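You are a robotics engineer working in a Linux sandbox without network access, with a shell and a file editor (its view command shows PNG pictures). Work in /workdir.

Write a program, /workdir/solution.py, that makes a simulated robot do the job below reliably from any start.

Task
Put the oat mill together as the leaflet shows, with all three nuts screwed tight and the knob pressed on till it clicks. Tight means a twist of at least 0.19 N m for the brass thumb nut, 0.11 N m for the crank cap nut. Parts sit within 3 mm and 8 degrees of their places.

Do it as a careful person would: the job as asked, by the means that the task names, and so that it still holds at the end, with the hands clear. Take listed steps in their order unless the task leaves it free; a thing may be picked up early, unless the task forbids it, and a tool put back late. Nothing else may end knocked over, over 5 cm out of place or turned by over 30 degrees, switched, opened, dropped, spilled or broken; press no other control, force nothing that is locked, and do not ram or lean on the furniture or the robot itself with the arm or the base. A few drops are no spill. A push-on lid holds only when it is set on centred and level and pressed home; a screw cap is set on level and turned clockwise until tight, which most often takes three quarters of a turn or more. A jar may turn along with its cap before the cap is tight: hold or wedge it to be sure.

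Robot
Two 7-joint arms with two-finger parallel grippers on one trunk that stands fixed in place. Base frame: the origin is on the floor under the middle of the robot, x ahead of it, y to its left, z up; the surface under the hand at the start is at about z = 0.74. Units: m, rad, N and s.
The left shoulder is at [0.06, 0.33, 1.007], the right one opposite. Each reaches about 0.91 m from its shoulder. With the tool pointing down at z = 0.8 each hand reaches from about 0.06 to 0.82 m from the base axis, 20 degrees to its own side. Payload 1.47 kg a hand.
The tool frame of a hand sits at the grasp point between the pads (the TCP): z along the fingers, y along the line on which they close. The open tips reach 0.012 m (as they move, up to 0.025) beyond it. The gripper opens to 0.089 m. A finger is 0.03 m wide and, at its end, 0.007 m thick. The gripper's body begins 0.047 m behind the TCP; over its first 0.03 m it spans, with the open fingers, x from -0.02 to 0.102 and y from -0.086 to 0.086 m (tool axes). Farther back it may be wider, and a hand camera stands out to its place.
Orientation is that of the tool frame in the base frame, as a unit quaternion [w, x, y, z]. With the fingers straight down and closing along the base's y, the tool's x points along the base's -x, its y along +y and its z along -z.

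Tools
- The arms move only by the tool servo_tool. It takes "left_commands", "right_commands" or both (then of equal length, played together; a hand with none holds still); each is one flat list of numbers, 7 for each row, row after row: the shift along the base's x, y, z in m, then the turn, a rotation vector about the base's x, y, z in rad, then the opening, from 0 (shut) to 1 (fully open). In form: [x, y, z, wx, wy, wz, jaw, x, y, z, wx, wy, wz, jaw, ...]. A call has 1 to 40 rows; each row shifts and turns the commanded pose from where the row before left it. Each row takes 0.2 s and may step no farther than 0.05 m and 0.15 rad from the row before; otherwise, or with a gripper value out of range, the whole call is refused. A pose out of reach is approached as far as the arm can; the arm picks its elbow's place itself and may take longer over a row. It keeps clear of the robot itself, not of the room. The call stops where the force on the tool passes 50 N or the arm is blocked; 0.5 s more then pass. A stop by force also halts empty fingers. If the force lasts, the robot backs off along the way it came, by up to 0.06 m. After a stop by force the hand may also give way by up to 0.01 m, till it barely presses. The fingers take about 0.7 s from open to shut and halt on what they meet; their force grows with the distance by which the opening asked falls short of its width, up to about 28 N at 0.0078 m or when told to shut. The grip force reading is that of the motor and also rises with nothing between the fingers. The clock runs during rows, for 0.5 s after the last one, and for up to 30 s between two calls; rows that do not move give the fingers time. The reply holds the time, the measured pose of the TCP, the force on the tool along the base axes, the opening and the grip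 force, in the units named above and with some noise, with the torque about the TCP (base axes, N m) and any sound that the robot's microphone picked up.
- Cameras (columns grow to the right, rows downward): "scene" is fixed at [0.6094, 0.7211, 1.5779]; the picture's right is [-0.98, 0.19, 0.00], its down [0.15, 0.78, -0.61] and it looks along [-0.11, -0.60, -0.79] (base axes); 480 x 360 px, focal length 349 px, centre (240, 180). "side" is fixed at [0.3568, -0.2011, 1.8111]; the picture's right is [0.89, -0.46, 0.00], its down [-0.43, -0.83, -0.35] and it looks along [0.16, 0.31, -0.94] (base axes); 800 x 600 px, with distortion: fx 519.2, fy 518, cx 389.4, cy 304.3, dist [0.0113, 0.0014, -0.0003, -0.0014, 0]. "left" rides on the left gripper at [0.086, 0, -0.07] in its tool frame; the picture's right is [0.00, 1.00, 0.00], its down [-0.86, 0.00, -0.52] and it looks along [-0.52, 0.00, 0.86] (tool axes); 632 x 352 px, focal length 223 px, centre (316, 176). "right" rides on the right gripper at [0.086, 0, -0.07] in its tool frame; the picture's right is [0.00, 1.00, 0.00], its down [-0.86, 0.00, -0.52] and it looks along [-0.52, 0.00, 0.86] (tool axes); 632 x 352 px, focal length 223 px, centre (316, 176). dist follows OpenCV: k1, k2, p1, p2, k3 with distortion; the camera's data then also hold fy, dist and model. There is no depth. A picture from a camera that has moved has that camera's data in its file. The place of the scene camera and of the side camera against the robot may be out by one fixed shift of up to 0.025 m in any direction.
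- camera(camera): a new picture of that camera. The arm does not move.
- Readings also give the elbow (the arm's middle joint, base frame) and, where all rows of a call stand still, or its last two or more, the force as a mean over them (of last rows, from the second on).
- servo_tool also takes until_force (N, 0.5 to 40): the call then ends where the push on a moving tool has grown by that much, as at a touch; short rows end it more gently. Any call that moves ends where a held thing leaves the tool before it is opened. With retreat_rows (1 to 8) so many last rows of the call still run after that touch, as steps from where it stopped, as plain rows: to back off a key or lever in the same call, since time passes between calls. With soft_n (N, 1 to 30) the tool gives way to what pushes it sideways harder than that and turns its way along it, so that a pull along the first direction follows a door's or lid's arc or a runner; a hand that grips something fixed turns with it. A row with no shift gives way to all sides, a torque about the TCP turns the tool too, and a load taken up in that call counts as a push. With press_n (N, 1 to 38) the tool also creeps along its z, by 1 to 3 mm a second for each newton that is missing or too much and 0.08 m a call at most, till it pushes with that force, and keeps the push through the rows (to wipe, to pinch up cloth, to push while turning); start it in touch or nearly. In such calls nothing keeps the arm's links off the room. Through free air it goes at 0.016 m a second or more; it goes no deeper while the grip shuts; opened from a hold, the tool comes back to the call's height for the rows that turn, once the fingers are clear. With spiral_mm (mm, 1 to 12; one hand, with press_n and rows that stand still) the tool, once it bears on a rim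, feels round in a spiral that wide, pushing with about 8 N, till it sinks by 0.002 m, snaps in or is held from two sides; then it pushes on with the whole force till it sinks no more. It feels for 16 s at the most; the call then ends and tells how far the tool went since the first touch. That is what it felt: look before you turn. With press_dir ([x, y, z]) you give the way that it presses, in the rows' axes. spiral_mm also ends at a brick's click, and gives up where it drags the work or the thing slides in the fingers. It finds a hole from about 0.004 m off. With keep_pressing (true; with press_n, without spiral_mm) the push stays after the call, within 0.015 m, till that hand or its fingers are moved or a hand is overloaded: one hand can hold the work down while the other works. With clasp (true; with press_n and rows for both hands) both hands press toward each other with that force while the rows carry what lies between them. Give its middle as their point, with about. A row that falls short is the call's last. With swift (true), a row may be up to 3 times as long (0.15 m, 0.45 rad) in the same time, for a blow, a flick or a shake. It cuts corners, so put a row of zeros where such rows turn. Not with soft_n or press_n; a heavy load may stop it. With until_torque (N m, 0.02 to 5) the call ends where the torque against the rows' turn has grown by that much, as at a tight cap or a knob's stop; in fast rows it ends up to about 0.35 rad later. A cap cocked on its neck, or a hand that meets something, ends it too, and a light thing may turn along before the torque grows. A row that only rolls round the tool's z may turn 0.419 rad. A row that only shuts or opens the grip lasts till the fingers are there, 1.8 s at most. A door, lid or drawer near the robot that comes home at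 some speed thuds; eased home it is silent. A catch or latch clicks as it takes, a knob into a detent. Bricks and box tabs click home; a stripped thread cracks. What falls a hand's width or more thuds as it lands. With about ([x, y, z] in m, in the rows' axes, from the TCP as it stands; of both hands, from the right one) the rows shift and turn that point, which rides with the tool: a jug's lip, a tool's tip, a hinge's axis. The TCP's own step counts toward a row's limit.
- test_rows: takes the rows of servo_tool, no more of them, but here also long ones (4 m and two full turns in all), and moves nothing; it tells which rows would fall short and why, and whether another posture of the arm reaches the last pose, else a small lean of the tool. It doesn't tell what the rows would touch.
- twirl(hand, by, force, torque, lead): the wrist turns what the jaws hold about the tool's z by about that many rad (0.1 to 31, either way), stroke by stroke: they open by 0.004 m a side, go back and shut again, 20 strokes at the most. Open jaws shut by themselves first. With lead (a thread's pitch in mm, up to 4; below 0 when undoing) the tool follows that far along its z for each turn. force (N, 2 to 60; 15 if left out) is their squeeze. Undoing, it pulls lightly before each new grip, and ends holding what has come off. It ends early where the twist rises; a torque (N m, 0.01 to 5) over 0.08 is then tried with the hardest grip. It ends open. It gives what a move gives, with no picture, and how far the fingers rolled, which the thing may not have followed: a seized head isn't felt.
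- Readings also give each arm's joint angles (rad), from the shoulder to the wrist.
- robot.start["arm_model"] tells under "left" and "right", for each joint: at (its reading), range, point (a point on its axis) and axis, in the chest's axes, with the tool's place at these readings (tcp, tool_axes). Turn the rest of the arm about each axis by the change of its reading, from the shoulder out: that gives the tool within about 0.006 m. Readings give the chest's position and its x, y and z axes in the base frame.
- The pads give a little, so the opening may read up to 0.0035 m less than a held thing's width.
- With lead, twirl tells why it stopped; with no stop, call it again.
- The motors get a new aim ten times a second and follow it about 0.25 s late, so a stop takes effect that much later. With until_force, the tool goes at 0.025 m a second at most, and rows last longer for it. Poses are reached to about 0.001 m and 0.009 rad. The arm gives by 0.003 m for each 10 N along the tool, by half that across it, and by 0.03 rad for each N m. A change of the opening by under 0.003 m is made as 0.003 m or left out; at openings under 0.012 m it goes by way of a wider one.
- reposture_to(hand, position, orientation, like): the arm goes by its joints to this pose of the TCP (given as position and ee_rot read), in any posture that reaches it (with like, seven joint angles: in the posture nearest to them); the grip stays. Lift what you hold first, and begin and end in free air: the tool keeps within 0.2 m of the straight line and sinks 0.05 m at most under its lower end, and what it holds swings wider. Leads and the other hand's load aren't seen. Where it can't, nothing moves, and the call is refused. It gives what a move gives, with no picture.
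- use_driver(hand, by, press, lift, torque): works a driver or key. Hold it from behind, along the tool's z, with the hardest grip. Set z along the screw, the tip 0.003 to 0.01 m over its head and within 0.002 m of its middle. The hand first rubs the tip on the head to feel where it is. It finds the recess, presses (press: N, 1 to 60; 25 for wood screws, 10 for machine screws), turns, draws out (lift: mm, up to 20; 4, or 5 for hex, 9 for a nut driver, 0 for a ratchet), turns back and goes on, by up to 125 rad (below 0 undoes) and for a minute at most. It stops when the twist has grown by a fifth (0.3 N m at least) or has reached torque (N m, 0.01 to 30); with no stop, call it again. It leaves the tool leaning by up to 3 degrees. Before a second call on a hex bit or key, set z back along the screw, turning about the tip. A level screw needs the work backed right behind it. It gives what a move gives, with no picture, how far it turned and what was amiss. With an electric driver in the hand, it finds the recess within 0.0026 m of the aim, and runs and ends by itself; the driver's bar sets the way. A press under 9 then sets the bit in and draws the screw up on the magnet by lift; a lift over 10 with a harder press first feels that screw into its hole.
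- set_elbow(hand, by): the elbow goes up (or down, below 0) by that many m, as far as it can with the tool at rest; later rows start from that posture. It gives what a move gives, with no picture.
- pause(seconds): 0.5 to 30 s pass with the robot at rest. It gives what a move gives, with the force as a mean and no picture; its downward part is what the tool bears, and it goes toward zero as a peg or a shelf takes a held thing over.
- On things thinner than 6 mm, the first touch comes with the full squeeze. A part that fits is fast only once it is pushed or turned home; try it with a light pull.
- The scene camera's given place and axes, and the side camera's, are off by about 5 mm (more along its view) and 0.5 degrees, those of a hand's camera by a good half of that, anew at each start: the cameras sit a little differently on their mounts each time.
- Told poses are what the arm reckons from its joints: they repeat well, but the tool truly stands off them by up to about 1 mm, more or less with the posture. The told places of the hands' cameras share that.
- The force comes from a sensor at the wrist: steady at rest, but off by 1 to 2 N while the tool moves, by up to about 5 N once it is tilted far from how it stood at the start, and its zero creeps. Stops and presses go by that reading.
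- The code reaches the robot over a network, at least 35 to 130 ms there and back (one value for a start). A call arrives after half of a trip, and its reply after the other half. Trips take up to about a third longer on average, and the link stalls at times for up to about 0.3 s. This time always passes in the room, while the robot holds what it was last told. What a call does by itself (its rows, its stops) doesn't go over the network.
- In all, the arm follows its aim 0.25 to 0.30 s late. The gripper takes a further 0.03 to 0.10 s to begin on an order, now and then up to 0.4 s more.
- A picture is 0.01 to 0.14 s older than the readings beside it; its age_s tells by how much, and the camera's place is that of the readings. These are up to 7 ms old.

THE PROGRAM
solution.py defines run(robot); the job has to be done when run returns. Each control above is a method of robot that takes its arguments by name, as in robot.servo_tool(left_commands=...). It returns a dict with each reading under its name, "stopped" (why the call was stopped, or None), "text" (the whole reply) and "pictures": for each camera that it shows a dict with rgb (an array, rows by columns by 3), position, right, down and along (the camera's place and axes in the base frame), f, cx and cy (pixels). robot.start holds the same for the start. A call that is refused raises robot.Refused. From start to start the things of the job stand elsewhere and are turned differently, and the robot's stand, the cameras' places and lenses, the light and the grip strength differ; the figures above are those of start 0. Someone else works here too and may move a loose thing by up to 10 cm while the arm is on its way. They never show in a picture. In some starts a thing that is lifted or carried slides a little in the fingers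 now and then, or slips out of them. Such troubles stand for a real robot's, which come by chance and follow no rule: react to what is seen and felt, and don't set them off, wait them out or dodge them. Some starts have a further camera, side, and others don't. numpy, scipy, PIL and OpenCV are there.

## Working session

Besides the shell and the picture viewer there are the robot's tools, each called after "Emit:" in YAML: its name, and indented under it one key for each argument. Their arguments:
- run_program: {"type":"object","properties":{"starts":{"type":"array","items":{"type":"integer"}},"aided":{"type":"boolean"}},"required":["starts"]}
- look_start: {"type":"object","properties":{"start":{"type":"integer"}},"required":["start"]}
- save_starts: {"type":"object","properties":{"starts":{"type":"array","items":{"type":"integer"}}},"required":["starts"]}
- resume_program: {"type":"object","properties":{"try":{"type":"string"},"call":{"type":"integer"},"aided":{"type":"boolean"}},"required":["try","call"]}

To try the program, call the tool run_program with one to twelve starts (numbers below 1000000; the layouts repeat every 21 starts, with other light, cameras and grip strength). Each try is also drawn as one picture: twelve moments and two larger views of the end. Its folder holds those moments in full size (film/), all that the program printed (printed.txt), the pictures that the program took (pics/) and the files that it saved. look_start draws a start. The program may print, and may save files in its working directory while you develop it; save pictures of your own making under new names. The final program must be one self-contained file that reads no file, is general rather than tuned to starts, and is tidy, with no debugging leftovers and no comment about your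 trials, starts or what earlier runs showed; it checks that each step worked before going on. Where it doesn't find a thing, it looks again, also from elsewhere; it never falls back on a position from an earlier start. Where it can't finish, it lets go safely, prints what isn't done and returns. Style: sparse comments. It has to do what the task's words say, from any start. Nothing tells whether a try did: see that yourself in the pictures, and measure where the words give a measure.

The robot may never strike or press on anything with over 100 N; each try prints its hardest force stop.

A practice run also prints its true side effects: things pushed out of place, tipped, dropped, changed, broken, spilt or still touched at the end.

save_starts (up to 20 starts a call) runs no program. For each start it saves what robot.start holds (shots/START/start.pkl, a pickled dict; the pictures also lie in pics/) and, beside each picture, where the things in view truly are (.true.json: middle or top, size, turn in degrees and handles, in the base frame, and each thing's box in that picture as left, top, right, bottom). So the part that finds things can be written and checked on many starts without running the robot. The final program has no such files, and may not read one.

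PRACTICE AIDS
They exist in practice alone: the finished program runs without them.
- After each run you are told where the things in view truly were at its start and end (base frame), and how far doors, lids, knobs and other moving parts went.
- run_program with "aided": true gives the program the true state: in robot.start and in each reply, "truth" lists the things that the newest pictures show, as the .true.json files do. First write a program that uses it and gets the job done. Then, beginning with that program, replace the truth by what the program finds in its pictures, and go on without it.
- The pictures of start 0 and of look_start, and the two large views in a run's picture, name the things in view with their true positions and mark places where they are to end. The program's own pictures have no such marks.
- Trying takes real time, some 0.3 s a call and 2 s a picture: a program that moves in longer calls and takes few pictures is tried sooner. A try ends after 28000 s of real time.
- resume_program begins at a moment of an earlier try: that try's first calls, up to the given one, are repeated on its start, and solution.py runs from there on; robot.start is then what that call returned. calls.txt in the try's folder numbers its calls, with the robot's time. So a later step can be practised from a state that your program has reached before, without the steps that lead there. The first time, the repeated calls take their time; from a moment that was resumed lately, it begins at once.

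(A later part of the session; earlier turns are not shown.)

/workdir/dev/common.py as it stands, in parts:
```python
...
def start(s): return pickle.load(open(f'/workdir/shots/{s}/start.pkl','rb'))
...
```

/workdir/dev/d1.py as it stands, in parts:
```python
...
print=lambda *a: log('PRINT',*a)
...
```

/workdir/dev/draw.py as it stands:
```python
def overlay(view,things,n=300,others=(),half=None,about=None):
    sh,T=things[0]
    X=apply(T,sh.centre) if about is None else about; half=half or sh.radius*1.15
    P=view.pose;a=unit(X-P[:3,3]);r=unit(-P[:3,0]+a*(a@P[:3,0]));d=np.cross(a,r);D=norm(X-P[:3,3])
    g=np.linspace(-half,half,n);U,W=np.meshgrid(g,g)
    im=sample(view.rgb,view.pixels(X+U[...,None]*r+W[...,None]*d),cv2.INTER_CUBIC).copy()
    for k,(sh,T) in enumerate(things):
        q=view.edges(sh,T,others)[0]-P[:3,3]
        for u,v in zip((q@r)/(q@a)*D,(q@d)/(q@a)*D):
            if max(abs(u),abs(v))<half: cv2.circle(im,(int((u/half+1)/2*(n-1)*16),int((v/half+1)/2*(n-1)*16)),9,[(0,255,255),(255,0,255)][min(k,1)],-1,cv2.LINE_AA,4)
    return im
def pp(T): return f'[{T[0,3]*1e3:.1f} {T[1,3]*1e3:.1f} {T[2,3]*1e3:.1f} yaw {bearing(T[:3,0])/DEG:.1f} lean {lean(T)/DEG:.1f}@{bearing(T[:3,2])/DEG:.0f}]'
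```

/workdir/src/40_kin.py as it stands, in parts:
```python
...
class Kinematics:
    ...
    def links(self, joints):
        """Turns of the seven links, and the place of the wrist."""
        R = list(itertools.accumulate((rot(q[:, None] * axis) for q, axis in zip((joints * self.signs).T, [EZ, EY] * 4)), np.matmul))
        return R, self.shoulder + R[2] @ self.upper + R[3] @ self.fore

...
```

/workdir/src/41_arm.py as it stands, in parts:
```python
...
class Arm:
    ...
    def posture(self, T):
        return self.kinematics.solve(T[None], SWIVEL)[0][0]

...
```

```bash
cd /workdir; for s in 45 46 47 48 55 57 58 59 60 62; do echo "== $s"; grep -B1 twirl runs/029_start$s/log.txt </dev/null | grep -v '^--' | sed -E "s/ +/ /g; s/\{'by[^}]*\}//; s/the twist at the wrist rose to the torque asked for/TORQ/; s/'fingers rolled'/r/; s/F \[[^]]*\]//; s/servo.*->/start/; s/'stopped'://; s/'strokes'/n/" | cut -c1-110 | head -11; done
```

```text
== 45
 #955 1477s l start [632.9 155.5 945. ]  w40.3 
 #956 1540s l twirl  -> [631.4 153.3 941.7]  w38.9 {r: 17.802, n: 7} 
 #957 1599s l twirl  -> [631.8 153.3 938.4]  w39.6 {r: 15.533, n: 6} 
 #958 1633s l twirl  -> [632.1 153.3 937.5]  w38.3 { 'TORQ', r: 4.503, n: 4} 
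 #992 1681s l start [631.9 21.7 944.5]  w38.3 
 #993 1742s l twirl  -> [630.8 21. 939.9]  w38.3 {r: 17.628, n: 7} 
 #994 1802s l twirl  -> [630.6 21.4 936.8]  w38.3 {r: 15.708, n: 6} 
 #995 1836s l twirl  -> [630.2 21.6 936.3]  w38.3 { 'TORQ', r: 4.485, n: 4} 
 #1265 2274s l start [633. 89. 962.4]  w38.0 
 #1266 2336s l twirl  -> [631.8 87.4 958.6]  w36.7 {r: 17.628, n: 7} 
 #1267 2404s l twirl  -> [630.8 87.2 956.3]  w35.6 {r: 18.85, n: 7} 
== 46
 #540 811s l start [681.1 158.9 943.7]  w39.6 
 #541 874s l twirl  -> [681.5 156.8 940.7]  w38.9 {r: 18.85, n: 7} 
 #542 934s l twirl  -> [681.4 157.1 937.6]  w38.9 {r: 15.533, n: 6} 
 #543 967s l twirl  -> [681.6 157.1 937.1]  w38.5 { 'TORQ', r: 3.316, n: 4} 
 #581 1016s l start [680.3 26.6 943.9]  w38.5 
 #582 1078s l twirl  -> [682.5 25.1 941.1]  w39.2 {r: 19.199, n: 7} 
 #583 1139s l twirl  -> [682.8 25.5 939.1]  w38.5 {r: 15.533, n: 6} 
 #584 1171s l twirl  -> [681.7 25.6 938.5]  w38.5 { 'TORQ', r: 3.194, n: 4} 
 #662 1279s l start [681. 91.9 962. ]  w38.1 
 #663 1342s l twirl  -> [681.5 91.4 959. ]  w35.9 {r: 19.199, n: 7} 
 #664 1402s l twirl  -> [681.5 91.3 957.5]  w35.9 {r: 15.708, n: 6} 
== 47
 #565 833s l start [681.7 105.6 943.9]  w40.5 
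 #566 896s l twirl  -> [682.5 105.4 941. ]  w38.9 {r: 19.722, n: 7} 
 #567 956s l twirl  -> [682.4 105.7 939.3]  w39.7 {r: 15.708, n: 6} 
 #568 979s l twirl  -> [682.3 107.2 939. ]  w38.3 { 'TORQ', r: 2.321, n: 3} 
 #603 1022s r start [681.3 -26.9 943.4]  w39.7 
 #604 1084s r twirl  -> [681.8 -26.9 940.9]  w38.9 {r: 19.024, n: 7} 
 #605 1144s r twirl  -> [681.8 -26.7 939.6]  w39.7 {r: 15.708, n: 6} 
 #606 1168s r twirl  -> [681.7 -26.6 939.4]  w38.3 { 'TORQ', r: 2.321, n: 3} 
 #685 1279s l start [681. 40.9 961.5]  w38.1 
 #686 1340s l twirl  -> [682. 40.9 958.1]  w35.6 {r: 19.199, n: 7} 
 #687 1418s l twirl  -> [681.7 39.8 953.9]  w35.6 { 'TORQ', r: 17.925, n: 8} 
== 48
 #993 1682s l start [481.2 104.7 944.8]  w40.5 
 #994 1746s l twirl  -> [481.9 105.3 939.3]  w38.5 {r: 19.199, n: 7} 
 #995 1806s l twirl  -> [481.3 106. 934. ]  w38.5 {r: 15.708, n: 6} 
 #996 1831s l twirl  -> [480.6 105.2 932.9]  w38.5 { 'TORQ', r: 2.304, n: 3} 
 #1006 1845s l start [482.3 101.8 933.7]  w38.5 
 #1007 1858s l twirl  -> [481.3 102.9 931.4]  w39.2 { 'TORQ', r: 0.297, n: 2} 
 #1014 1865s l start [482.2 101.5 931. ]  w39.2 
 #1015 1878s l twirl  -> [480.8 102.4 930.6]  w39.2 { 'TORQ', r: 0.297, n: 2} 
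 #1022 1888s l start [482.1 100.3 930.6]  w39.2 
 #1023 1905s l twirl  -> [482.3 100.1 930.9]  w39.2 { 'TORQ', r: 0.995, n: 2} 
 #1030 1915s l start [482.1 98.8 930.2]  w39.2 
== 55
 #594 895s l start [482.4 106.4 943.5]  w40.0 {'hardest press of base, trunk or arm so far': '50 N'} 
 #595 959s l twirl  -> [481.8 105.9 940.9]  w39.6 {'hardest press of base, trunk or arm so far': '50 N', r: 19
 #596 1019s l twirl  -> [482. 106.4 938.7]  w38.5 {'hardest press of base, trunk or arm so far': '50 N', r: 15
 #597 1061s l twirl  -> [481.9 106.8 938.3]  w38.9 { 'TORQ', 'hardest press of base, trunk or arm so far': '50
 #631 1107s r start [480.7 -26.5 943.1]  w39.6 {'hardest press of base, trunk or arm so far': '50 N'} 
 #632 1170s r twirl  -> [482.2 -26.2 940.1]  w38.5 {'hardest press of base, trunk or arm so far': '50 N', r: 1
 #633 1229s r twirl  -> [482.1 -26.2 937.8]  w38.5 {'hardest press of base, trunk or arm so far': '50 N', r: 1
 #634 1262s r twirl  -> [481.9 -26.4 937.4]  w38.9 { 'TORQ', 'hardest press of base, trunk or arm so far': '50
 #712 1374s l start [482.7 39.9 961.7]  w38.9 {'hardest press of base, trunk or arm so far': '50 N'} 
 #713 1435s l twirl  -> [481.7 40.1 958.6]  w36.0 {'hardest press of base, trunk or arm so far': '50 N', r: 19
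 #714 1495s l twirl  -> [481.6 39.1 956.7]  w36.0 {'hardest press of base, trunk or arm so far': '50 N', r: 15
== 57
 #656 1014s l start [683.4 156.2 944.7]  w39.6 
 #657 1076s l twirl  -> [682.3 156. 941.4]  w38.4 {r: 18.675, n: 7} 
 #658 1136s l twirl  -> [682.1 156. 939.5]  w38.4 {r: 15.708, n: 6} 
 #659 1168s l twirl  -> [681.9 156.2 938.5]  w38.4 { 'TORQ', r: 3.194, n: 4} 
 #702 1226s l start [682.6 24.9 944.5]  w40.1 
 #703 1288s l twirl  -> [682.1 24.4 942.5]  w39.6 {r: 19.024, n: 7} 
 #704 1348s l twirl  -> [682. 24.7 939.3]  w38.4 {r: 15.708, n: 6} 
 #705 1381s l twirl  -> [682.2 24.4 939.2]  w38.4 { 'TORQ', r: 3.194, n: 4} 
 #793 1509s l start [683.1 90. 962.7]  w37.9 
 #794 1571s l twirl  -> [681.8 89.4 959.4]  w36.0 {r: 18.675, n: 7} 
 #795 1631s l twirl  -> [682.1 90.2 957.3]  w36.0 {r: 15.708, n: 6} 
== 58
 #605 959s l start [581.2 56.2 943.3]  w40.3 
 #606 1021s l twirl  -> [582.2 55.6 941.1]  w38.8 {r: 18.85, n: 7} 
 #607 1081s l twirl  -> [582.2 55.5 939.6]  w38.8 {r: 15.533, n: 6} 
 #608 1114s l twirl  -> [581.8 55.9 940.1]  w39.1 { 'TORQ', r: 3.351, n: 4} 
 #615 1123s l start [582.3 55.5 940.2]  w39.1 
 #616 1134s l twirl  -> [582.5 55.7 940.2]  w38.4 { 'TORQ', r: 0.017, n: 2} 
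 #623 1142s l start [582.8 55.4 940.6]  w38.4 
 #624 1154s l twirl  -> [583. 55.5 940.6]  w38.4 { 'TORQ', r: 0.017, n: 2} 
 #633 1165s l start [582.6 55.2 940. ]  w38.4 
 #634 1176s l twirl  -> [582.4 56.1 940. ]  w38.4 { 'TORQ', r: 0.017, n: 2} 
 #643 1188s l start [582.3 54.6 940.2]  w38.4 
== 59
 #590 976s l start [582.1 55.2 943.4]  w40.3 
 #591 1039s l twirl  -> [581.6 56.4 941.1]  w38.9 {r: 18.85, n: 7} 
 #592 1100s l twirl  -> [581.8 56.5 939.6]  w38.9 {r: 15.533, n: 6} 
 #593 1133s l twirl  -> [581.6 56.7 939.4]  w38.3 { 'TORQ', r: 3.351, n: 4} 
 #627 1177s r start [581.3 -75.6 944. ]  w39.9 
 #628 1240s r twirl  -> [582.4 -76.7 940.4]  w38.9 {r: 18.85, n: 7} 
 #629 1300s r twirl  -> [582. -77.4 937.3]  w38.3 {r: 15.359, n: 6} 
 #630 1333s r twirl  -> [581.9 -76.9 937.2]  w38.3 { 'TORQ', r: 3.578, n: 4} 
 #701 1450s l start [582.1 -10.6 961.7]  w38.3 
 #702 1512s l twirl  -> [581.9 -10.4 958.2]  w35.6 {r: 18.85, n: 7} 
 #703 1582s l twirl  -> [581.4 -9.6 956.9]  w35.6 {r: 18.675, n: 7} 
== 60
 #542 819s l start [681. 57.7 943.5]  w39.9 
 #543 881s l twirl  -> [682.3 56.2 942.7]  w38.4 {r: 18.675, n: 7} 
 #544 940s l twirl  -> [682.3 56.3 941. ]  w38.4 {r: 15.708, n: 6} 
 #545 973s l twirl  -> [682.1 56.4 941.2]  w38.4 { 'TORQ', r: 3.194, n: 4} 
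 #554 983s l start [682.4 57.5 940.7]  w38.4 
 #555 995s l twirl  -> [682.5 56.1 940.8]  w38.8 { 'TORQ', r: 0.175, n: 2} 
 #562 1003s l start [681.7 58.7 941.2]  w38.8 
 #563 1015s l twirl  -> [682.2 58. 941.4]  w38.4 { 'TORQ', r: 0.175, n: 2} 
 #572 1027s l start [681.3 58.3 941.6]  w38.4 
 #573 1039s l twirl  -> [680.8 57.5 941.6]  w38.4 { 'TORQ', r: 0.192, n: 2} 
 #582 1050s l start [682.5 58.6 941. ]  w38.4 
== 62
 #634 963s l start [682.3 58.6 943.5]  w40.1 
 #635 1025s l twirl  -> [682.6 56.5 939.9]  w38.4 {r: 18.675, n: 7} 
 #636 1096s l twirl  -> [682.4 56.7 936.8]  w38.4 {r: 18.85, n: 7} 
 #637 1116s l twirl  -> [682.8 56.8 936.5]  w38.4 { 'TORQ', r: 0.192, n: 2} 
 #675 1170s r start [681.3 -76.1 944.1]  w40.3 
 #676 1231s r twirl  -> [682.2 -75.8 940.6]  w38.4 {r: 18.675, n: 7} 
 #677 1290s r twirl  -> [682.6 -75.4 937.9]  w38.4 {r: 15.708, n: 6} 
 #678 1324s r twirl  -> [682.1 -75.8 936.9]  w38.4 { 'TORQ', r: 3.456, n: 4} 
 #805 1520s l start [680.9 -6.8 961.6]  w37.9 
 #806 1582s l twirl  -> [681.9 -8.1 960.1]  w36.0 {r: 18.5, n: 7} 
 #807 1643s l twirl  -> [682.5 -8.2 957.9]  w36.7 {r: 15.708, n: 6} 
```

```bash
cd /workdir; dev/lg 29 55 0 4 260; head -5 runs/029_start55/calls.txt | cut -c1-420; ls runs/029_start55 | head -30 | tr '\n' ' '; echo; dev/lg 29 47 686 712 170
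```

```text
 #1 3s l repos -> [ 359.7 370. 1086.9] F [0.4 0.2 0.2] w88.9
 #2 5s r repos -> [ 443.2 -227.7 1077.3] F [0.2 0. 0. ] w88.9 {'stopped': 'stopped (right hand): the arm was blocked (forearm on something outside)', 'the right forearm leant on something, up to 23 N': '', 'stopped (right hand)': 'the arm was blocked (forearm 
 #4 6s l repos -> [ 324. 440.1 1019.5] F [0.2 0.1 0.1] w88.9 {'the right forearm leant on something, up to 8 N': ''}
1 3.4 s reposture_to
2 4.6 s reposture_to
3 4.7 s camera
4 6.0 s reposture_to
5 6.9 s servo_tool
calls.txt film film.png fits.pkl log.txt pics printed.txt solution.py state118.pkl state146.pkl state176.pkl state211.pkl state246.pkl state280.pkl state314.pkl state344.pkl state382.pkl state425.pkl state461.pkl state494.pkl state562.pkl state599.pkl state636.pkl state673.pkl state721.pkl views.pkl 
 #686 1340s l twirl {'by': 25, 'lead': 1, 'torque': 0.1595} -> [682. 40.9 958.1] F [ 0.1 0. -0. ] w35.6 {'fingers rolled': 19.199, 'strokes': 7}
 #687 1418s l twirl {'by': 25, 'lead': 1, 'torque': 0.1595} -> [681.7 39.8 953.9] F [0.5 0.5 0.1] w35.6 {'stopped': 'the twist at the wrist rose to the torque asked for',
 #688 1419s l servo 3 [0. 0. 0.] -> [681.7 39.8 953.9] F [0.4 0.5 0.1] w38.9
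 #689 1420s l servo 4 [ 0. 0. 20.] -> [681.6 39.3 974. ] F [0.1 0.3 0.1] w38.9
 GONE cap nut screw [191] 0.48 1.6 fit157
 #691 1421s l servo 3 [-9.1 4.2 25. ] -> [672.8 43.5 998.7] F [0.3 0.6 0. ] w38.9
 #692 1424s l repos -> [ 359.6 370.2 1087.5] F [0.3 0.6 0.3] w38.9
 #693 1426s r servo 3 [0. 0. 0.] -> [684. -50.2 948.5] F [-4.4 -1.4 3.6] w20.0
 #694 1427s r servo 5 [ 5. -29.1 5.1] -> [688.4 -79.3 953.1] F [-4.2 -1.6 3.5] w20.0
PRINT Trying again: the cap nut is not tight.
STEP 15 cap nut call 694
 #695 1430s r servo 2 [-0.2 1.4 0. ] -> [688.6 -77.8 953.4] F [-4.2 -1.7 3.4] w20.0
 fit158 locate crank v[192] [680.6 41.6 904.6 yaw -91.6 lean 0.5@-47] moved [-0.2 -0.4 -0.1] [ 0.2 -0. 0.2] ag 0.37
 #697 1433s r servo 9 [-7.3 28.6 -5.4] uf5} -> [681.3 -49.1 948.1] F [-4.3 -1.7 3.3] w20.0
 #698 1435s r servo 3 [0. 0. 0.] -> [681.3 -49.2 948.2] F [-4. -1.6 3.4] w5.7
 #699 1438s l repos -> [672.8 44.5 993.5] F [-0.1 0.5 0.2] w38.9
 #700 1439s l servo 3 [ 9.1 -4.2 -25. ] -> [681.7 40.5 968.6] F [0.3 0.7 0. ] w38.9
 fit159 fit base v[193] [682.5 39.9 748.0 yaw -90.0 lean 0.0@-90] moved [ 2.1 -0.5 -0.5] [0. 0. 0.1] ag 0.79
 fit160 locate cap nut v[193] [682.7 37.8 927.3 yaw 35.2 lean 0.0@-158] moved [-1.1 -2.4 0. ] [ 0. -0. 0.] ag 0.70
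 #702 1441s l servo 7 [ 1.1 -2.9 -15. ] uf5} -> [682.8 37.8 954.5] F [0. 0.5 0.1] w38.9
 #703 1453s l twirl {'by': 25, 'lead': 1, 'torque': 0.1595} -> [682.6 38.3 954.4] F [-0.1 0.6 0.4] w35.9 {'stopped': 'the twist at the wrist rose to the torque asked for'
 #704 1454s l servo 3 [0. 0. 0.] -> [682.6 38.3 954.5] F [0. 0.6 0.4] w38.9
 #705 1456s l servo 4 [ 0. 0. 20.] -> [682.3 37.4 973.8] F [0.1 0.5 0.3] w38.9
 #707 1457s l servo 3 [-18.1 8.5 25. ] -> [663.7 45.8 998.7] F [0.2 0.5 0.6] w38.9
 #708 1460s l repos -> [ 359.4 370. 1086.9] F [0.2 0.7 0.6] w38.9
 #709 1461s r servo 3 [0. 0. 0.] -> [681.2 -49.1 948.3] F [-4.2 -1.7 3.6] w20.0
 #710 1463s r servo 5 [ 4.3 -29.3 5. ] -> [685.5 -79. 953.1] F [-4.2 -1.6 3.4] w20.0
STEP 16 knob call 710
PLAN knob [818.9 -127.4 752.1 yaw 67.0 lean 85.5@65] cost inf None None cpu 134
 #711 1465s r servo 3 [0. 0. 0.] -> [685.5 -78.7 953. ] F [-4.1 -1.6 3.3] w88.8
 #712 1467s r servo 3 [ 0. 0. 31.9] -> [685.4 -78.8 985. ] F [-4. -1.7 3.3] w88.8
```

```bash
cd /workdir; cat src/40_kin.py src/15_hand.py; cat dev/hook.py | head -90
```

```text
# Arms

class Kinematics:
    """Closed-form postures of one arm with its elbow up, worked out from the robot's own arm model."""

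    def __init__(self, model, chest):
        T, points, axes = np.eye(4), [], []
        for point, axis, angle in zip(model["point"], model["axis"], model["at"]):
            points.append(apply(T, point))
            axes.append(T[:3, :3] @ axis)
            T = T @ turned(np.eye(4), -angle * unit(np.array(axis)), np.array(point))
        self.signs = np.sign(np.sum(axes, axis=1))
        self.limits = np.array(model["range"])
        self.shoulder = points[0] + chest
        self.upper, self.fore = points[3] - points[0], points[4] - points[3]
        self.hand = apply(T, model["tcp"]) - points[4]
        self.mount = np.round(T[:3, :3] @ np.array(model["tool_axes"]).T)

    def solve(self, T, swivel=0.0):
        """Joint angles for the tool poses T, and the reach that is left over."""
        R, z = T[:, :3, :3], T[:, :3, 2]
        heel = T[:, :3, 3] - self.hand[2] * z - self.shoulder
        a, b = norm(self.upper), norm(self.fore)
        straight = np.arccos(self.upper @ self.fore / (a * b))
        along = unit(heel * [1, 1, 0]) - 0.5 * EZ
        for _ in range(5):
            wrist = heel + self.hand[0] * unit(along - dot(along, z)[:, None] * z)
            span, out = norm(wrist), unit(wrist)
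            elbow = straight + np.arccos(np.clip((span ** 2 - a * a - b * b) / (2 * a * b), -1, 1))
            bend = rot(elbow[:, None] * EY)
            local = unit(self.upper + bend @ self.fore)
            side = unit(np.cross(EZ, out))
            side = side * np.cos(swivel) + np.cross(out, side) * np.sin(swivel)
            shoulder = (np.stack([out, side, np.cross(out, side)], 2)
                        @ np.stack([local, EY + 0 * local, np.cross(local, EY)], 1))
            along = (shoulder @ bend)[:, :, 2]
        first = self.euler(shoulder)
        flip = abs(first[:, 2]) > np.pi / 2
        first[flip] = wrap(first[flip] * [1, -1, 1] + [np.pi, 0, np.pi])
        last = self.euler((shoulder @ bend).transpose(0, 2, 1) @ R @ self.mount.T)
        return np.c_[first, elbow, last] * self.signs, a + b - span

    def links(self, joints):
        """Turns of the seven links, and the place of the wrist."""
        R = list(itertools.accumulate((rot(q[:, None] * axis) for q, axis in zip((joints * self.signs).T, [EZ, EY] * 4)), np.matmul))
        return R, self.shoulder + R[2] @ self.upper + R[3] @ self.fore

    def tool(self, joints):
        R, wrist = self.links(joints)
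        return frame(wrist + R[5] @ self.hand, R[6] @ self.mount)

    @staticmethod
    def euler(R):
        return np.c_[bearing(R[:, :, 2]), lean(R), np.arctan2(R[:, 2, 1], -R[:, 2, 0])]


# The hand, in its tool frame

FULL_OPENING = 0.0887
FINGERTIPS = (0, 1, 4, 5)


def fingertip(width):
    """How far the tips reach beyond the tool's origin; they swing on links as they shut."""
    return np.sqrt(0.055 ** 2 - (0.0355 - (FULL_OPENING - width) / 2) ** 2) - 0.030


def finger_outline(width):
    """Points and tangents along the edges that the fingertips show to the hand's camera."""
    sides = np.array([[[-10, 0, -2.1], [9, 0, -2.1]], [[-14.3, 0, -33], [-14.3, 0, -8]],
                      [[15, 3.5, -2.2], [15, 5.5, -2.2]], [[15, 7.45, -5], [15, 7.45, -16]]])
    sides = sides * MM + [0, width / 2, fingertip(width)]
    first, last = np.r_[sides, sides * [1, -1, 1]].transpose(1, 0, 2)
    return np.concatenate(np.linspace(first, last, 12, axis=1)), np.repeat(unit(last - first), 12, 0)


def hand_boxes(width):
    h, t = width / 2 / MM, fingertip(width) / MM
    finger = np.array([[[-15.5, h, t - 10], [15.5, h + 7, t]],
                       [[-15.5, h, t - 40], [15.5, h + 12, t - 10]],
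                       [[-14, h, t - 70], [14, h + 26, t - 40]],
                       [[-8, h, -90], [8, min(h + 53, 87), t - 52]]])
    body = [[[-22, -54, -60], [22, 54, -47]], [[-26, -54, -77], [26, 54, -60]], [[-32, -54, -100], [32, 54, -77]],
            [[-40, -54, -190], [40, 54, -100]], [[-60, -17, -130], [80, 17, -80]], [[70, -17, -104], [114, 17, -65]],
            [[-55, -55, -290], [55, 55, -190]]]
    return np.concatenate([finger, np.sort(finger * [1, -1, 1], axis=1), body]) * MM


def swept_boxes(shut, opened):
    a, b = hand_boxes(shut), hand_boxes(opened)
    return np.stack([np.minimum(a, b)[:, 0], np.maximum(a, b)[:, 1]], 1)


def box_corners(boxes):
    return np.array([corner for box in boxes for corner in itertools.product(*box.T)])


def box_gaps(Ts, boxes, points, enough):
    """For each pose of the boxes, their least distance from the points; that of the fingertips counts double."""
    gaps = np.full(len(Ts), float(enough))
    low, high = boxes[:, 0].min(0) - enough, boxes[:, 1].max(0) + enough
    for first in range(0, len(Ts), 72):
        batch = Ts[first:first + 72]
        corners = apply_all(batch, box_corners(boxes))
        near = points[((points > corners.min((0, 1)) - enough) & (points < corners.max((0, 1)) + enough)).all(1)]
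        back = np.float32(inv(batch))
        local = back[:, :3, :3] @ np.float32(near.T) + back[:, :3, 3:]
        owner, index = np.nonzero(((local > np.float32(low)[:, None]) & (local < np.float32(high)[:, None])).all(1))
        local = np.ascontiguousarray(local[owner, :, index].T)
        for k, (a, b) in enumerate(np.float32(boxes[..., None])):
            distance = (abs(local - (a + b) / 2) - (b - a) / 2).max(0) * (2 if k in FINGERTIPS else 1)
            close = distance < enough
            np.minimum.at(gaps, first + owner[close], np.float64(distance[close]))
    return gaps


import pickle,time,traceback,sys
np.set_printoptions(suppress=True,precision=2,linewidth=170)
LOG=open('log.txt','w');VIEWS=[];CALLS=[0]
def log(*a): LOG.write(" ".join(map(str,a))+"\n");LOG.flush()
class Spy:
    def __init__(s,r): s.r=r;s.start=r.start;s.Refused=r.Refused
    def __getattr__(s,n):
        def f(**k):
            CALLS[0]+=1
            r=getattr(s.r,n)(**k)
            if n=='camera': return r
            h=k.get('hand') or ('left' if 'left_commands' in k else 'right')
            rows=np.reshape(k.get(h+'_commands',[]),(-1,7))
            o={a:b for a,b in k.items() if a not in('hand','position','orientation','like',h+'_commands')}
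            ex={a:b for a,b in r.items() if not a.startswith(('left_','right_','chest')) and a not in('text','t','pictures','truth','stops so far') and 'joints allow' not in a and not a.startswith('stopped in') and b is not None}
            if 'stopped' in ex: ex['stopped']=ex['stopped'].replace('; the commanded pose is now the measured one','').replace('the force on the tool changed by as much as was asked','touch')
            more=[l for l in r['text'].split('\n') if l.strip() and l.split(':')[0] not in r]
            log(f"  #{CALLS[0]} {r['t']:.0f}s {h[0]} {n[:5]}",*([len(rows),(rows[:,:3].sum(0)*1e3).round(1)] if len(rows) else []),o or '','->',(np.array(r[h+'_position'])*1e3).round(1),'F',np.round(r.get(h+'_mean force',r[h+'_contact_force']),1),'w%.1f'%(r[h+'_width']*1e3),ex or '',more or '')
            return r
        return f
def spy(cls,name,after=None,before=None):
    g=isinstance(cls,dict);f=cls[name] if g else getattr(cls,name)
    def w(*a,**k):
        if before: before(*a,**k)
        r=f(*a,**k)
        if after: after(r,*a,**k)
        return r
    if g: cls[name]=w
    else: setattr(cls,name,w)
def _look(v,a):
    v.n=len(VIEWS);v.call=CALLS[0];VIEWS.append(0);_put(dict(v.picture,rgb=cv2.imencode('.png',v.rgb)[1],side=a.side,tag='',width=a.width,tool=a.pose,call=CALLS[0],held=a.held and (a.held.shape.name,a.held.pose)))
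spy(Arm,'look',_look)
class _Fits(list):
    def append(s,im): list.append(s,cv2.imencode('.jpg',im)[1])
FITS=_Fits()
def _ref(T,sh,T0,views,*a,**k):
    who=sys._getframe(2).f_code.co_name
    if who in QUIET or not views: return
    if isinstance(sh,Tracing): sh.name='trace';sh.radius=.03
    d=inv(T0)@T
    log(f'  fit{len(FITS)} {who} {sh.name} v{[v.n for v in views]}',pp(T),'moved',((apply(T,sh.centre)-apply(T0,sh.centre))*1e3).round(1),(rotvec(T@inv(T0))/DEG).round(1),'ag %.2f'%agreement(sh,T,views[-1:],k.get('others',())))
    im=overlay(views[-1],[(sh,T)],240,k.get('others',()));cv2.putText(im,f'{len(FITS)} {who}',(2,12),0,.45,(255,0,0),1);FITS.append(im)
QUIET=set();REF=refine
spy(globals(),'refine',_ref)
def dump():
    pickle.dump(list(FITS),open('fits.pkl','wb'))
def _put(v):
    with open('views.pkl','ab') as o: pickle.dump(v,o)
import ctypes,fcntl
_trim=lambda *a,**k: ctypes.CDLL('libc.so.6').malloc_trim(0)
def _free(r,S,shapes):
    S.odd=S.tints=None
    for v in S.views:
        for k in('smooth','grain','soft_grain'): v.__dict__.pop(k,None)
    _trim();LOCK and LOCK.pop().close()
LOCK=[]
def _lock(*a,**k):
    while not LOCK:
        for i in range(3):
            try: f=open(f'/tmp/mill{i}.lock','a')
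            except OSError: return
            try: fcntl.flock(f,fcntl.LOCK_EX|fcntl.LOCK_NB);LOCK.append(f);return
            except OSError: f.close()
        import select;select.select([],[],[],1)
spy(Bench,'__init__',before=lambda *a:(_trim(),_lock()));spy(Search,'__init__',before=_lock);spy(Search,'find',_free);spy(Hands,'travel',_trim)
```

```bash
cd /workdir; head -3 runs/029_start55/log.txt | cut -c1-700; grep -l "leant on" runs/*/log.txt </dev/null; ls runs/029_start55/film runs/029_start55/pics | head -30 | tr '\n' ' '; ls shots | tr '\n' ' '; cat dev/lib.py | head -70
```

```text
  #1 3s l repos  -> [ 359.7  370.  1086.9] F [0.4 0.2 0.2] w88.9  
  #2 5s r repos  -> [ 443.2 -227.7 1077.3] F [0.2 0.  0. ] w88.9 {'stopped': 'stopped (right hand): the arm was blocked (forearm on something outside)', 'the right forearm leant on something, up to 23 N': '', 'stopped (right hand)': 'the arm was blocked (forearm on something outside); the commanded pose is now the measured one'} 
  #4 6s l repos  -> [ 324.   440.1 1019.5] F [0.2 0.1 0.1] w88.9 {'the right forearm leant on something, up to 8 N': ''} 
runs/028_start34/log.txt
runs/029_start55/log.txt
runs/029_start55/film: 00_0s.png 01_37s.png 02_89s.png 03_168s.png 04_238s.png 05_335s.png 06_515s.png 07_706s.png 08_872s.png 09_1075s.png 10_1435s.png 11_1621s.png  runs/029_start55/pics: 000_left.json 000_left.png 000_right.json 000_right.png 000_scene.json 000_scene.png 000_side.json 000_side.png 003_scene.json 003_scene.png 006_left.json 006_left.png 010_left.json 010_left.png 014_left.json 0 1 10 11 12 13 14 15 16 17 18 19 2 20 21 22 3 4 5 6 7 8 9 from common import *
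import time
exec(compile(''.join(open(f).read() for f in sorted(glob.glob('/workdir/src/*.py'))),'solution','exec'))
exec(open('/workdir/dev/draw.py').read())
NAMES={'flour cup':CUP,'flour sieve':SIEVE,'spacer post':POST,'burr deck':DECK,'mill axle':AXLE,'cone burr':CONE,'ring burr':RING,'mill hopper':HOPPER,'mill bridge':BRIDGE,'mill crank':CRANK,'brass thumb nut':NUT,'crank cap nut':CAP,'knob':KNOB}
def mkviews(V):
    C={h:Camera() for h in('left','right')}
    for v in V: C[v['side']].mounts.append(inv(v['tool'])@told_pose(v))
    out=[]
    for v in V:
        w=View(v,C[v['side']],v['width']);w.tag=v['tag'];w.side=v['side'];out.append(w)
    return out,C
def rundir(run,s=None): return glob.glob(f'/workdir/runs/{run:03d}_start{"*" if s is None else s}')[0]
SHAPES={sh.name:sh for sh in [*NAMES.values(),BASE]}
def runviews(run,s=None,cal=None):
    f=open(rundir(run,s)+'/views.pkl','rb');V=[]
    while f.peek(1): V.append(pickle.load(f))
    if isinstance(V[0],list): V=V[0]
    for v in V:
        if v['rgb'].ndim<3: v['rgb']=cv2.imdecode(v['rgb'],1)
    W,C=mkviews(V)
    for v,w in zip(V,W):
        if v.get('held'): w.load=[Thing(SHAPES[v['held'][0]],v['tool']@v['held'][1])]
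        if 'error' in v: C[v['side']].error=v['error']
    for i,w in enumerate(W): w.n=i
    for h,x in (cal or {}).items(): x=np.array(x);C[h].error=frame(x[:3]*MM,rot(x[3:]*DEG))
    return W,C
def vplane(v,O,U,W,ur,vr,s=6,step=5):
    Pp=v.pose;return plane(dict(v.picture,position=Pp[:3,3],right=Pp[:3,0],down=Pp[:3,1],along=Pp[:3,2]),O,U,W,ur,vr,s,step)
def survey(s,run=18):
    CAL=pickle.load(open(f'/workdir/dev/cal{run}.pkl','rb'));V,C=runviews(run,s,{h:CAL[s,h] for h in('left','right')})
    return V[:15]+V[19:36]+V[40:],CAL[s]
def pmap(f,xs):
    import multiprocessing as mp
    cv2.setNumThreads(1)
    with mp.get_context('fork').Pool(2) as p: return p.map(f,xs,1)
def bench(s,run=18):
    f=f'/workdir/dev/cache_b{run}_{s}.pkl';A={sh.name:sh for sh in globals().values() if isinstance(sh,Shape)}
    class Pk(pickle.Pickler):
        def persistent_id(s,o): return o.name if isinstance(o,Shape) else None
    class Un(pickle.Unpickler):
        def persistent_load(s,n): return A[n]
    if not os.path.exists(f):
        V,cloud=survey(s,run)
        with open(f,'wb') as o: Pk(o).dump(Bench(V,cloud,spot_base(start(s)['pictures'].values())))
    return Un(open(f,'rb')).load()
def loadstate(run,s,call):
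    A={sh.name:sh for sh in [*globals().values(),*THREADS.values()] if isinstance(sh,Shape)};A.update(Thing=Thing,Bench=Bench,Camera=Camera)
    class Un(pickle.Unpickler):
        def persistent_load(s,n): return A[n]
    class Rob: pass
    b,done,arms,model=Un(open(f'{rundir(run,s)}/state{call}.pkl','rb')).load()
    r=Rob();r.start=start(s%21);J=Job(r);J.bench,J.done=b,done;b.__dict__.setdefault("failed_grasps",[])
    for a,x in zip(J.arms,arms):
        a.camera,a.aim,a.jaw,a.held,a.lost=x;a.pose=a.aim;a.width=a.jaw
        if a.held: a.grip=a.held.shape.grip;a.width=a.grip.width
    return J
def stateviews(run,s,J):
    V,C=runviews(run,s)
    for a in J.arms: C[a.side].error=a.camera.error;C[a.side].table_shade=a.camera.table_shade
    return V
```

Emit:
look_start:
  start: 55

```text
t: 0.0
left_position: [0.4288, 0.1744, 1.0255]
left_ee_rot: [0.001, -0.001, 1.0, 0.0]
left_contact_force: [0.0, 0.0, 0.0]
left_torque: [0.0, 0.0, 0.0]
left_width: 0.0889
left_grasp_force: 0.1
left_joint angles: [1.714, -0.641, -1.03, 2.114, -0.546, 1.419, -2.262]
left_elbow: [0.1261, 0.476, 1.2579]
right_position: [0.4475, -0.2226, 1.0666]
right_ee_rot: [0.0, 0.0, 1.0, 0.0]
right_contact_force: [0.0, 0.0, 0.0]
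right_torque: [0.0, 0.0, 0.0]
right_width: 0.0889
right_grasp_force: 0.1
right_joint angles: [1.721, -0.733, -1.026, 1.983, -0.609, 1.592, -2.321]
right_elbow: [0.131, -0.4969, 1.243]
chest position: [0.0001, 0.0, 1.0071]
chest axes: [[1.0, 0.0, 0.0], [0.0, 1.0, 0.0], [0.0, 0.0, 1.0]]
pictures: runs/030_start55/pics/000_scene.png, runs/030_start55/pics/000_right.png, runs/030_start55/pics/000_left.png, runs/030_start55/pics/000_side.png
```

View /workdir/runs/029_start55/pics/000_side.png

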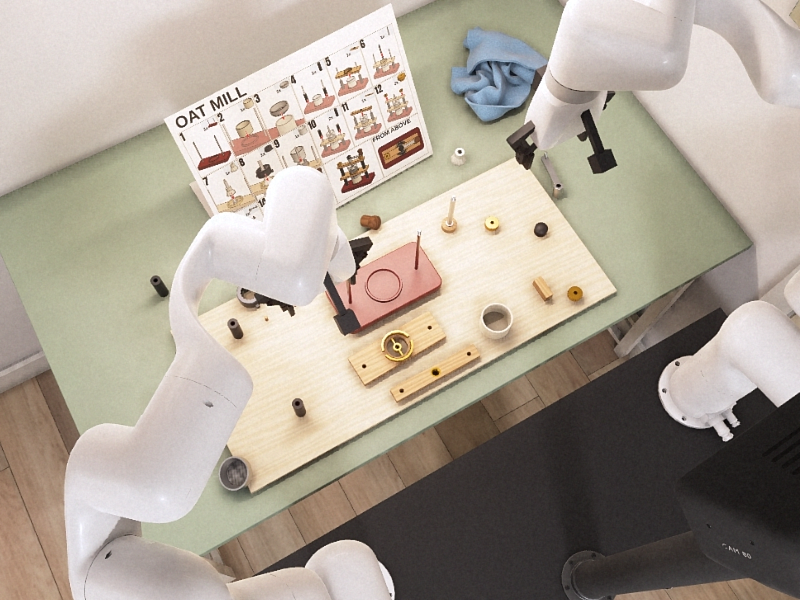

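```bash
cd /workdir/dev; head -2 ../runs/028_start34/log.txt | cut -c1-330; cat > e1.py <<'E'
from lib import *
for s in range(21):
    st=start(s)
    class R: start=st
    a=Arm(R,'right');k=a.kinematics
    q=np.linspace(a.joints,a.posture(a.parking),20)
    R_,w=k.links(q);el=k.shoulder+R_[2]@k.upper
    print(s,np.round(st['right_position'],2),np.round(st['right_elbow'],3),np.round(a.joints,2),'elbow y path',el[::5,1].round(3),el[-1].round(3))
print(a.posture(a.parking))
E
python e1.py
```

```text
  #1 4s l repos  -> [ 359.8  370.5 1087.6] F [0.1 0.1 0.3] w88.9  
  #2 7s r repos  -> [ 359.6 -289.7 1087.2] F [0.  0.1 0. ] w88.9  
0 [ 0.38 -0.08  1.1 ] [ 0.05  -0.341  1.304] [ 0.7  -0.22 -0.04  1.9  -0.01  1.47 -2.47] elbow y path [-0.341 -0.348 -0.34  -0.317] [-0.062 -0.289  1.275]
1 [ 0.44 -0.15  1.06] [ 0.096 -0.408  1.292] [ 1.51 -0.37 -0.9   2.   -0.29  1.39 -2.44] elbow y path [-0.407 -0.417 -0.397 -0.345] [-0.062 -0.289  1.275]
2 [ 0.41 -0.22  1.03] [ 0.07  -0.474  1.268] [ 1.37 -0.61 -0.83  2.22 -0.44  1.38 -2.41] elbow y path [-0.473 -0.453 -0.406 -0.343] [-0.062 -0.289  1.275]
3 [ 0.38 -0.08  1.07] [ 0.049 -0.351  1.304] [ 0.8  -0.25 -0.13  2.   -0.03  1.39 -2.46] elbow y path [-0.351 -0.357 -0.347 -0.32 ] [-0.062 -0.289  1.275]
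4 [ 0.45 -0.09  1.01] [ 0.091 -0.31   1.302] [ 0.47 -0.05  0.07  1.98  0.    1.21 -2.6 ] elbow y path [-0.31  -0.326 -0.327 -0.312] [-0.062 -0.289  1.275]
5 [ 0.46 -0.08  1.03] [ 0.096 -0.307  1.302] [ 0.49 -0.04  0.07  1.89  0.    1.29 -2.58] elbow y path [-0.307 -0.325 -0.327 -0.312] [-0.062 -0.289  1.275]
6 [ 0.44 -0.15  1.03] [ 0.093 -0.398  1.295] [ 1.45 -0.33 -0.88  2.07 -0.27  1.3  -2.47] elbow y path [-0.398 -0.41  -0.392 -0.344] [-0.062 -0.289  1.275]
7 [ 0.39 -0.07  1.06] [ 0.052 -0.338  1.304] [ 0.69 -0.22 -0.01  2.   -0.    1.36 -2.47] elbow y path [-0.338 -0.346 -0.339 -0.317] [-0.062 -0.289  1.275]
8 [ 0.43 -0.17  1.  ] [ 0.091 -0.417  1.29 ] [ 1.45 -0.39 -0.91  2.18 -0.33  1.22 -2.45] elbow y path [-0.417 -0.421 -0.397 -0.344] [-0.062 -0.289  1.275]
9 [ 0.43 -0.17  1.02] [ 0.087 -0.428  1.287] [ 1.44 -0.44 -0.88  2.14 -0.34  1.31 -2.44] elbow y path [-0.428 -0.427 -0.398 -0.344] [-0.062 -0.289  1.275]
10 [ 0.56 -0.33  1.  ] [ 0.166 -0.491  1.234] [ 1.88 -0.7  -1.51  1.79 -0.7   1.44 -2.65] elbow y path [-0.491 -0.499 -0.451 -0.365] [-0.062 -0.289  1.275]
11 [ 0.45 -0.12  1.03] [ 0.077 -0.33   1.304] [ 0.73 -0.13 -0.21  1.99 -0.03  1.28 -2.62] elbow y path [-0.33  -0.346 -0.342 -0.32 ] [-0.062 -0.289  1.275]
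12 [ 0.44 -0.16  1.01] [ 0.092 -0.407  1.293] [ 1.45 -0.36 -0.89  2.12 -0.3   1.27 -2.46] elbow y path [-0.408 -0.416 -0.394 -0.344] [-0.062 -0.289  1.275]
13 [ 0.42 -0.19  1.04] [ 0.082 -0.454  1.277] [ 1.43 -0.53 -0.85  2.13 -0.4   1.4  -2.42] elbow y path [-0.454 -0.443 -0.404 -0.344] [-0.062 -0.289  1.275]
14 [ 0.49 -0.09  1.01] [ 0.125 -0.3    1.296] [ 0.22  0.07  0.3   1.84 -0.02  1.24 -2.62] elbow y path [-0.3   -0.314 -0.315 -0.305] [-0.062 -0.289  1.275]
15 [ 0.39 -0.05  1.09] [ 0.064 -0.323  1.305] [ 0.64 -0.15  0.06  1.86  0.01  1.43 -2.44] elbow y path [-0.323 -0.336 -0.334 -0.315] [-0.062 -0.289  1.275]
16 [ 0.44 -0.13  1.03] [ 0.075 -0.347  1.304] [ 0.96 -0.18 -0.44  2.03 -0.08  1.27 -2.6 ] elbow y path [-0.347 -0.363 -0.357 -0.327] [-0.062 -0.289  1.275]
17 [ 0.44 -0.13  1.02] [ 0.076 -0.348  1.304] [ 0.96 -0.18 -0.45  2.06 -0.08  1.25 -2.6 ] elbow y path [-0.348 -0.363 -0.357 -0.328] [-0.062 -0.289  1.275]
18 [ 0.35 -0.18  1.1 ] [ 0.024 -0.447  1.278] [ 1.09 -0.58 -0.43  2.13 -0.23  1.55 -2.41] elbow y path [-0.447 -0.421 -0.381 -0.331] [-0.062 -0.289  1.275]
19 [ 0.39 -0.07  1.08] [ 0.054 -0.333  1.305] [ 0.65 -0.2   0.03  1.92  0.    1.42 -2.46] elbow y path [-0.333 -0.342 -0.337 -0.316] [-0.062 -0.289  1.275]
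20 [ 0.37 -0.14  1.09] [ 0.035 -0.407  1.294] [ 1.02 -0.43 -0.36  2.08 -0.15  1.47 -2.44] elbow y path [-0.407 -0.396 -0.369 -0.328] [-0.062 -0.289  1.275]
[-0.2237 -0.6179  0.2469  2.2279  0.1423  1.5176 -0.0287]
```

```bash
cd /workdir; grep -n -B3 "leant on" runs/028_start34/log.txt </dev/null | cut -c1-330 | head -12; cat src/50_bench.py
```

```text
393-  #346 677s r servo 3 [  0.   0. -25.]  -> [590.2 185.4 827.2] F [0.  0.2 0.9] w60.5  
394-  here ring burr pick [104] 1.06 1.8 
395-  fit51 pick ring burr v[104] [585.1 250.5 748.5 yaw -174.7 lean 0.0@110] moved [ 1.2  1.3 -0. ] [-0.  -0.  -0.7] ag 0.62
396:  #348 679s r servo 2 [ -1.2  18.5 -25. ]  -> [600.5 201.6 820.1] F [0.  0.2 0.9] w60.5 {'the right forearm leant on something, up to 40 N': '', 'hardest press of base, trunk or arm so far': '38 N'} 
397:  #349 680s r servo 11 [ -3.2  34.5 -20. ] {'until_force': 6} -> [602.7 205.7 819.6] F [-0.2  0.2  0.8] w60.5 {'stopped': 'stopped in row 3 (right hand): the arm was blocked (forearm on something outside)', 'the right forearm leant on something, up to 45 N': '', 'hardest press of base, trunk or arm so far': '40 N'} 
398:  #350 682s r servo 4 [-13.3  -1.9 -17.4]  -> [596.1 206.5 819. ] F [0.  0.3 0.9] w60.5 {'the right forearm leant on something, up to 34 N': '', 'hardest press of base, trunk or arm so far': '40 N'} 
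399:  #351 684s l servo 3 [0. 0. 0.]  -> [ 359.5  370.4 1086.8] F [-0.6 -0.9  0.4] w88.6 {'the right forearm leant on something, up to 32 N': '', 'hardest press of base, trunk or arm so far': '40 N'} 
400:  #352 686s r servo 4 [ 0.  0. 50.]  -> [589.7 203.6 852.2] F [-0.2  0.4  0.7] w60.5 {'the right forearm leant on something, up to 32 N': '', 'hardest press of base, trunk or arm so far': '40 N'} 
--
423-  #372 734s r servo 3 [  0.   0. -25.]  -> [590.5 185.7 827. ] F [0.1 0.3 0.8] w60.5 {'hardest press of base, trunk or arm so far': '40 N'} 
424-  here ring burr pick [111] 1.06 1.4 
425-  fit52 pick ring burr v[111] [585.2 250.7 748.5 yaw -175.2 lean 0.0@117] moved [ 0.8  1.2 -0. ] [-0.  -0.  -0.6] ag 0.61


# The bench and what stands on it

TABLE_HEIGHT = 0.74
MIDDLE_OF_REACH = (0.55, 0)


def lattice(low, high, cell):
    """Level points in rows along x and columns along y."""
    x, y = np.mgrid[low[0]:high[0]:cell, low[1]:high[1]:cell]
    return np.dstack([x, y, 0 * x])


def is_red(rgb):
    r, g, b = np.moveaxis(np.float32(rgb), -1, 0)
    return np.float32((r > 1.45 * g + 5) & (g < 1.25 * b + 5))


def spot_base(pictures):
    """Roughly where the red base stands, or None."""
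    points = lattice((0.25, -0.6), (0.95, 0.6), 0.004) + (TABLE_HEIGHT + 0.03) * EZ
    red = sum(is_red(sample(np.uint8(picture["rgb"]), pixels(picture, told_pose(picture), points))) for picture in pictures)
    red = cv2.GaussianBlur(red, (0, 0), 10)
    return points.reshape(-1, 3)[red.argmax()] if red.max() > 0.4 else None


def vote(views, maps, points):
    """Mean at the points of one map for each picture."""
    total = sum(sample(np.float32(np.dstack([values * view.free, view.free])), view.pixels(points)) for view, values in zip(views, maps))
    return total[..., 0] / (total[..., 1] + 0.1)


def largest(mask):
    labels, count = ndimage.label(ndimage.binary_opening(mask, iterations=2))
    if not count:
        raise Trouble("the bench is not in the pictures")
    return labels == np.bincount(labels.ravel())[1:].argmax() + 1


def find_base(views, near, height):
    points = lattice(near - 0.25, near + 0.25, 0.002) + (height + 19 * MM) * EZ
    red = points[largest(vote(views, (is_red(view.rgb) for view in views), points) > 0.5)]
    along = np.linalg.eigh(np.cov(red.T))[1][:, 2]
    pose = frame(np.r_[red.mean(0)[:2], height], spin(bearing(-along * np.sign(along[1]))))
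    return Thing(BASE, refine(BASE, pose, views, leeway((10, 10, 2), (0.01, 0.01, 5))))


def find_board(views, base):
    spots = apply(base.pose, lattice((-0.12, -0.12), (0.12, 0.12), 0.004).reshape(-1, 3))
    _, pose = max(scan(BOARD, spin(np.arange(-6, 7) * DEG) @ base.pose, spots + BOARD.centre, views[::2]), key=lambda entry: entry[0])
    pose = refine(BOARD, pose, views, leeway((5, 5, 0.1), (0.01, 0.01, 1)))
    ways = [[Thing(shape, T @ frame((x * MM, y * MM, 0))) for shape, x, y in FIXTURES] for T in (pose, pose @ spin(np.pi))]
    return Thing(BOARD, pose), max(ways, key=lambda things: sum(agreement(thing.shape, thing.pose, views) for thing in things))


def find_leaflet(points, table):
    """The leaflet on its stand, from the feature points that lie over the table."""
    slope = np.arctan2(*CARD.box[1, :2])
    ways = heading(np.arange(0, 360, 0.5) * DEG)
    feet = ways @ points.T - (points[:, 2] - table) * np.tan(slope)
    counts = np.array([np.histogram(row, 1000, (-2, 2))[0] for row in feet])
    best, foot = np.unravel_index(ndimage.uniform_filter1d(counts, 2, axis=1).argmax(), counts.shape)
    on_card = abs(feet[best] - (foot * 0.004 - 2)) < 0.004
    if on_card.sum() < 150:
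        return []
    back, across = ways[best], np.cross(ways[best], EZ)
    middle = np.median(feet[best, on_card]) * back + np.percentile(points[on_card] @ across, [0.5, 99.5]).mean() * across
    return [Thing(CARD, frame(middle + table * EZ, np.c_[back, EZ, across]))]


class Bench:
    def __init__(self, views, cloud, near):
        counts, levels = np.histogram(cloud[:, 2], 80, (TABLE_HEIGHT - 0.04, TABLE_HEIGHT + 0.04))
        peaks = levels[np.argsort(-counts * (counts == ndimage.maximum_filter1d(counts, 7)))[:3]]
        self.base = max((find_base(views, near, height) for height in peaks), key=lambda base: agreement(BASE, base.pose, views))
        self.board, self.fixtures = find_board(views, self.base)
        self.table = self.board.pose[2, 3] + BOARD.box[0, 2]
        self.threads = [Thing(shape, self.base.pose) for shape in THREADS.values()]
        self.loose, self.fitted, self.failed_grasps = [], [], []

        local = lattice((-1, -0.5), (1, 0.6), 0.005) + BOARD.box[0, 2] * EZ
        points = apply(self.board.pose, local)
        self.extent = BOARD.box[:, :2] * 1.25
        green = vote(views, (norm(self.tints(view)[..., ::2]) < 0.06 for view in views), points) > 0.5
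        floor = vote(views, (self.tints(view) @ [1, -0.1, -1] for view in views), points)
        top = local[largest(green | self.on_board(points, 0.01))]
        self.extent = np.array([top.min(0), top.max(0)])[:, :2]
        self.leaflet = find_leaflet(cloud[self.on_table(cloud) & (cloud[:, 2] > self.table + 0.03)], self.table)
        self.scenery = np.concatenate([apply(self.board.pose, BOARD.creases), *self.walls(local[..., 0], floor)])

    def walls(self, across, floor):
        """A side of the table counts as walled unless the wooden floor shows beyond it."""
        for edge in self.extent[:, 0]:
            beyond = floor[(abs(across - 1.15 * edge) < 0.05) & (floor != 0)]
            if 4 * (beyond > 0.06).sum() <= len(beyond):
                wall = np.roll(lattice((-0.6, 0), (0.5, 0.6), 0.02), 1, -1).reshape(-1, 3)
                yield apply(self.board.pose, wall + edge * EX)

    def tints(self, view):
        """Redness, brightness and blueness of each pixel, as logarithms and against the table round the board."""
        points = apply(self.board.pose, lattice(BOARD.box[0] - 0.1, BOARD.box[1] + 0.1, 0.005))
        at = view.pixels(points[self.on_table(points) & ~self.on_board(points, 0.015)])
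        shades = np.log(np.float32(view.smooth) / 100 + 8)
        shades[..., ::2] -= shades[..., 1:2]
        table = sample(shades, at)[sample(view.free, at) > 0]
        if len(table) > 500:
            view.camera.table_shade = np.median(table, axis=0)
        return shades - view.camera.table_shade

    def on_table(self, points, rim=0.0):
        local = (points - self.board.pose[:3, 3]) @ self.board.pose[:3, :2]
        return ((local > self.extent[0] - rim) & (local < self.extent[1] + rim)).all(-1)

    def on_board(self, points, rim=0.0):
        local = abs((points - self.board.pose[:3, 3]) @ self.board.pose[:3, :2])
        return (local[..., 0] < BOARD.box[1, 0] + rim) & (local[..., 1] < BOARD.box[1, 1] + rim)

    def ground(self, points, rim=0.0):
        return self.table - BOARD.box[0, 2] * self.on_board(points, rim)

    def levelled(self, shape, T):
        """The pose set square on the ground, if it is nearly so and nothing can be propping the shape up."""
        if shape in REVERSIBLE and lean(T) > np.pi / 2:
            T = reversed_pose(shape, T)
        if shape is AXLE and lean(T) > 1:
            return T @ spin(bearing(T[2]) + np.pi / 2)
        flat = turned(T, swing(T[:3, 2], EZ), apply(T, shape.centre))
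        foot = apply(flat, shape.creases[shape.creases[:, 2] < MM])
        level = np.median(self.ground(foot))
        if lean(T) > min(12 * DEG, 3 * MM / shape.box[1, 0]) or abs(flat[2, 3] - level) > 3 * MM or shape in (CRANK, AXLE):
            return T
        return shifted(flat, (level - flat[2, 3]) * EZ)

    def soundness(self, shape, T):
        """One, or less where the pose would sink the shape into the ground."""
        points = apply(T, shape.hull)
        return np.clip(1.5 - (self.ground(points, -3 * MM) - points[:, 2]).max() / (5 * MM), 0.3, 1)

    def is_taken(self, thing):
        """Whether a known part fills much of the same room."""
        for other in self.loose + self.fitted:
            local = apply(inv(other.pose) @ thing.pose, thing.shape.bulk)
            if ((local > other.shape.box[0] - MM) & (local < other.shape.box[1] + MM)).all(1).mean() > 0.35:
                return True
        return False

    def free_spots(self, radius, count):
        """Level places with room round them, as near to the mill as may be."""
        spots = apply(self.board.pose, lattice(*self.extent, 0.01).reshape(-1, 3))
        level = self.on_board(spots, -radius) | ~self.on_board(spots, radius + 0.02)
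        spots = spots[level & self.on_table(spots, -radius - 0.04)]
        spots[:, 2] = self.ground(spots)
        points = self.obstacles()
        room = cKDTree(points[points[:, 2] > self.table + 0.011, :2]).query(spots[:, :2])[0] - radius
        merits = np.minimum(room, 0.05) - 0.12 * norm(spots - apply(self.base.pose, -0.12 * EY)) - (room < 0.012)
        for _ in range(count):
            spot = spots[merits.argmax()]
            merits[norm(spots - spot) < 0.12] -= 0.5
            yield spot

    def things(self, without=None):
        return [thing for thing in (self.base, *self.fixtures, *self.leaflet, *self.fitted, *self.loose) if thing is not without]

    def around(self, thing, distance=0.06):
        return [other for other in self.things(thing) if norm(other.skin - thing.centre).min() < distance + thing.shape.radius]

    def obstacles(self, without=None):
        return np.concatenate([self.scenery] + [thing.skin for thing in self.things(without)])

    def gaps(self, Ts, boxes, points, enough):
        """Clearance of the boxes at each pose; the ground is known well and needs half as much."""
        corners = apply_all(Ts, box_corners(boxes))
        gaps = np.minimum(2 * (corners[..., 2] - self.ground(corners, MM)).min(1), enough)
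        above = gaps > 0
        gaps[above] = np.minimum(gaps[above], box_gaps(Ts[above], boxes, points, enough))
        return gaps
```

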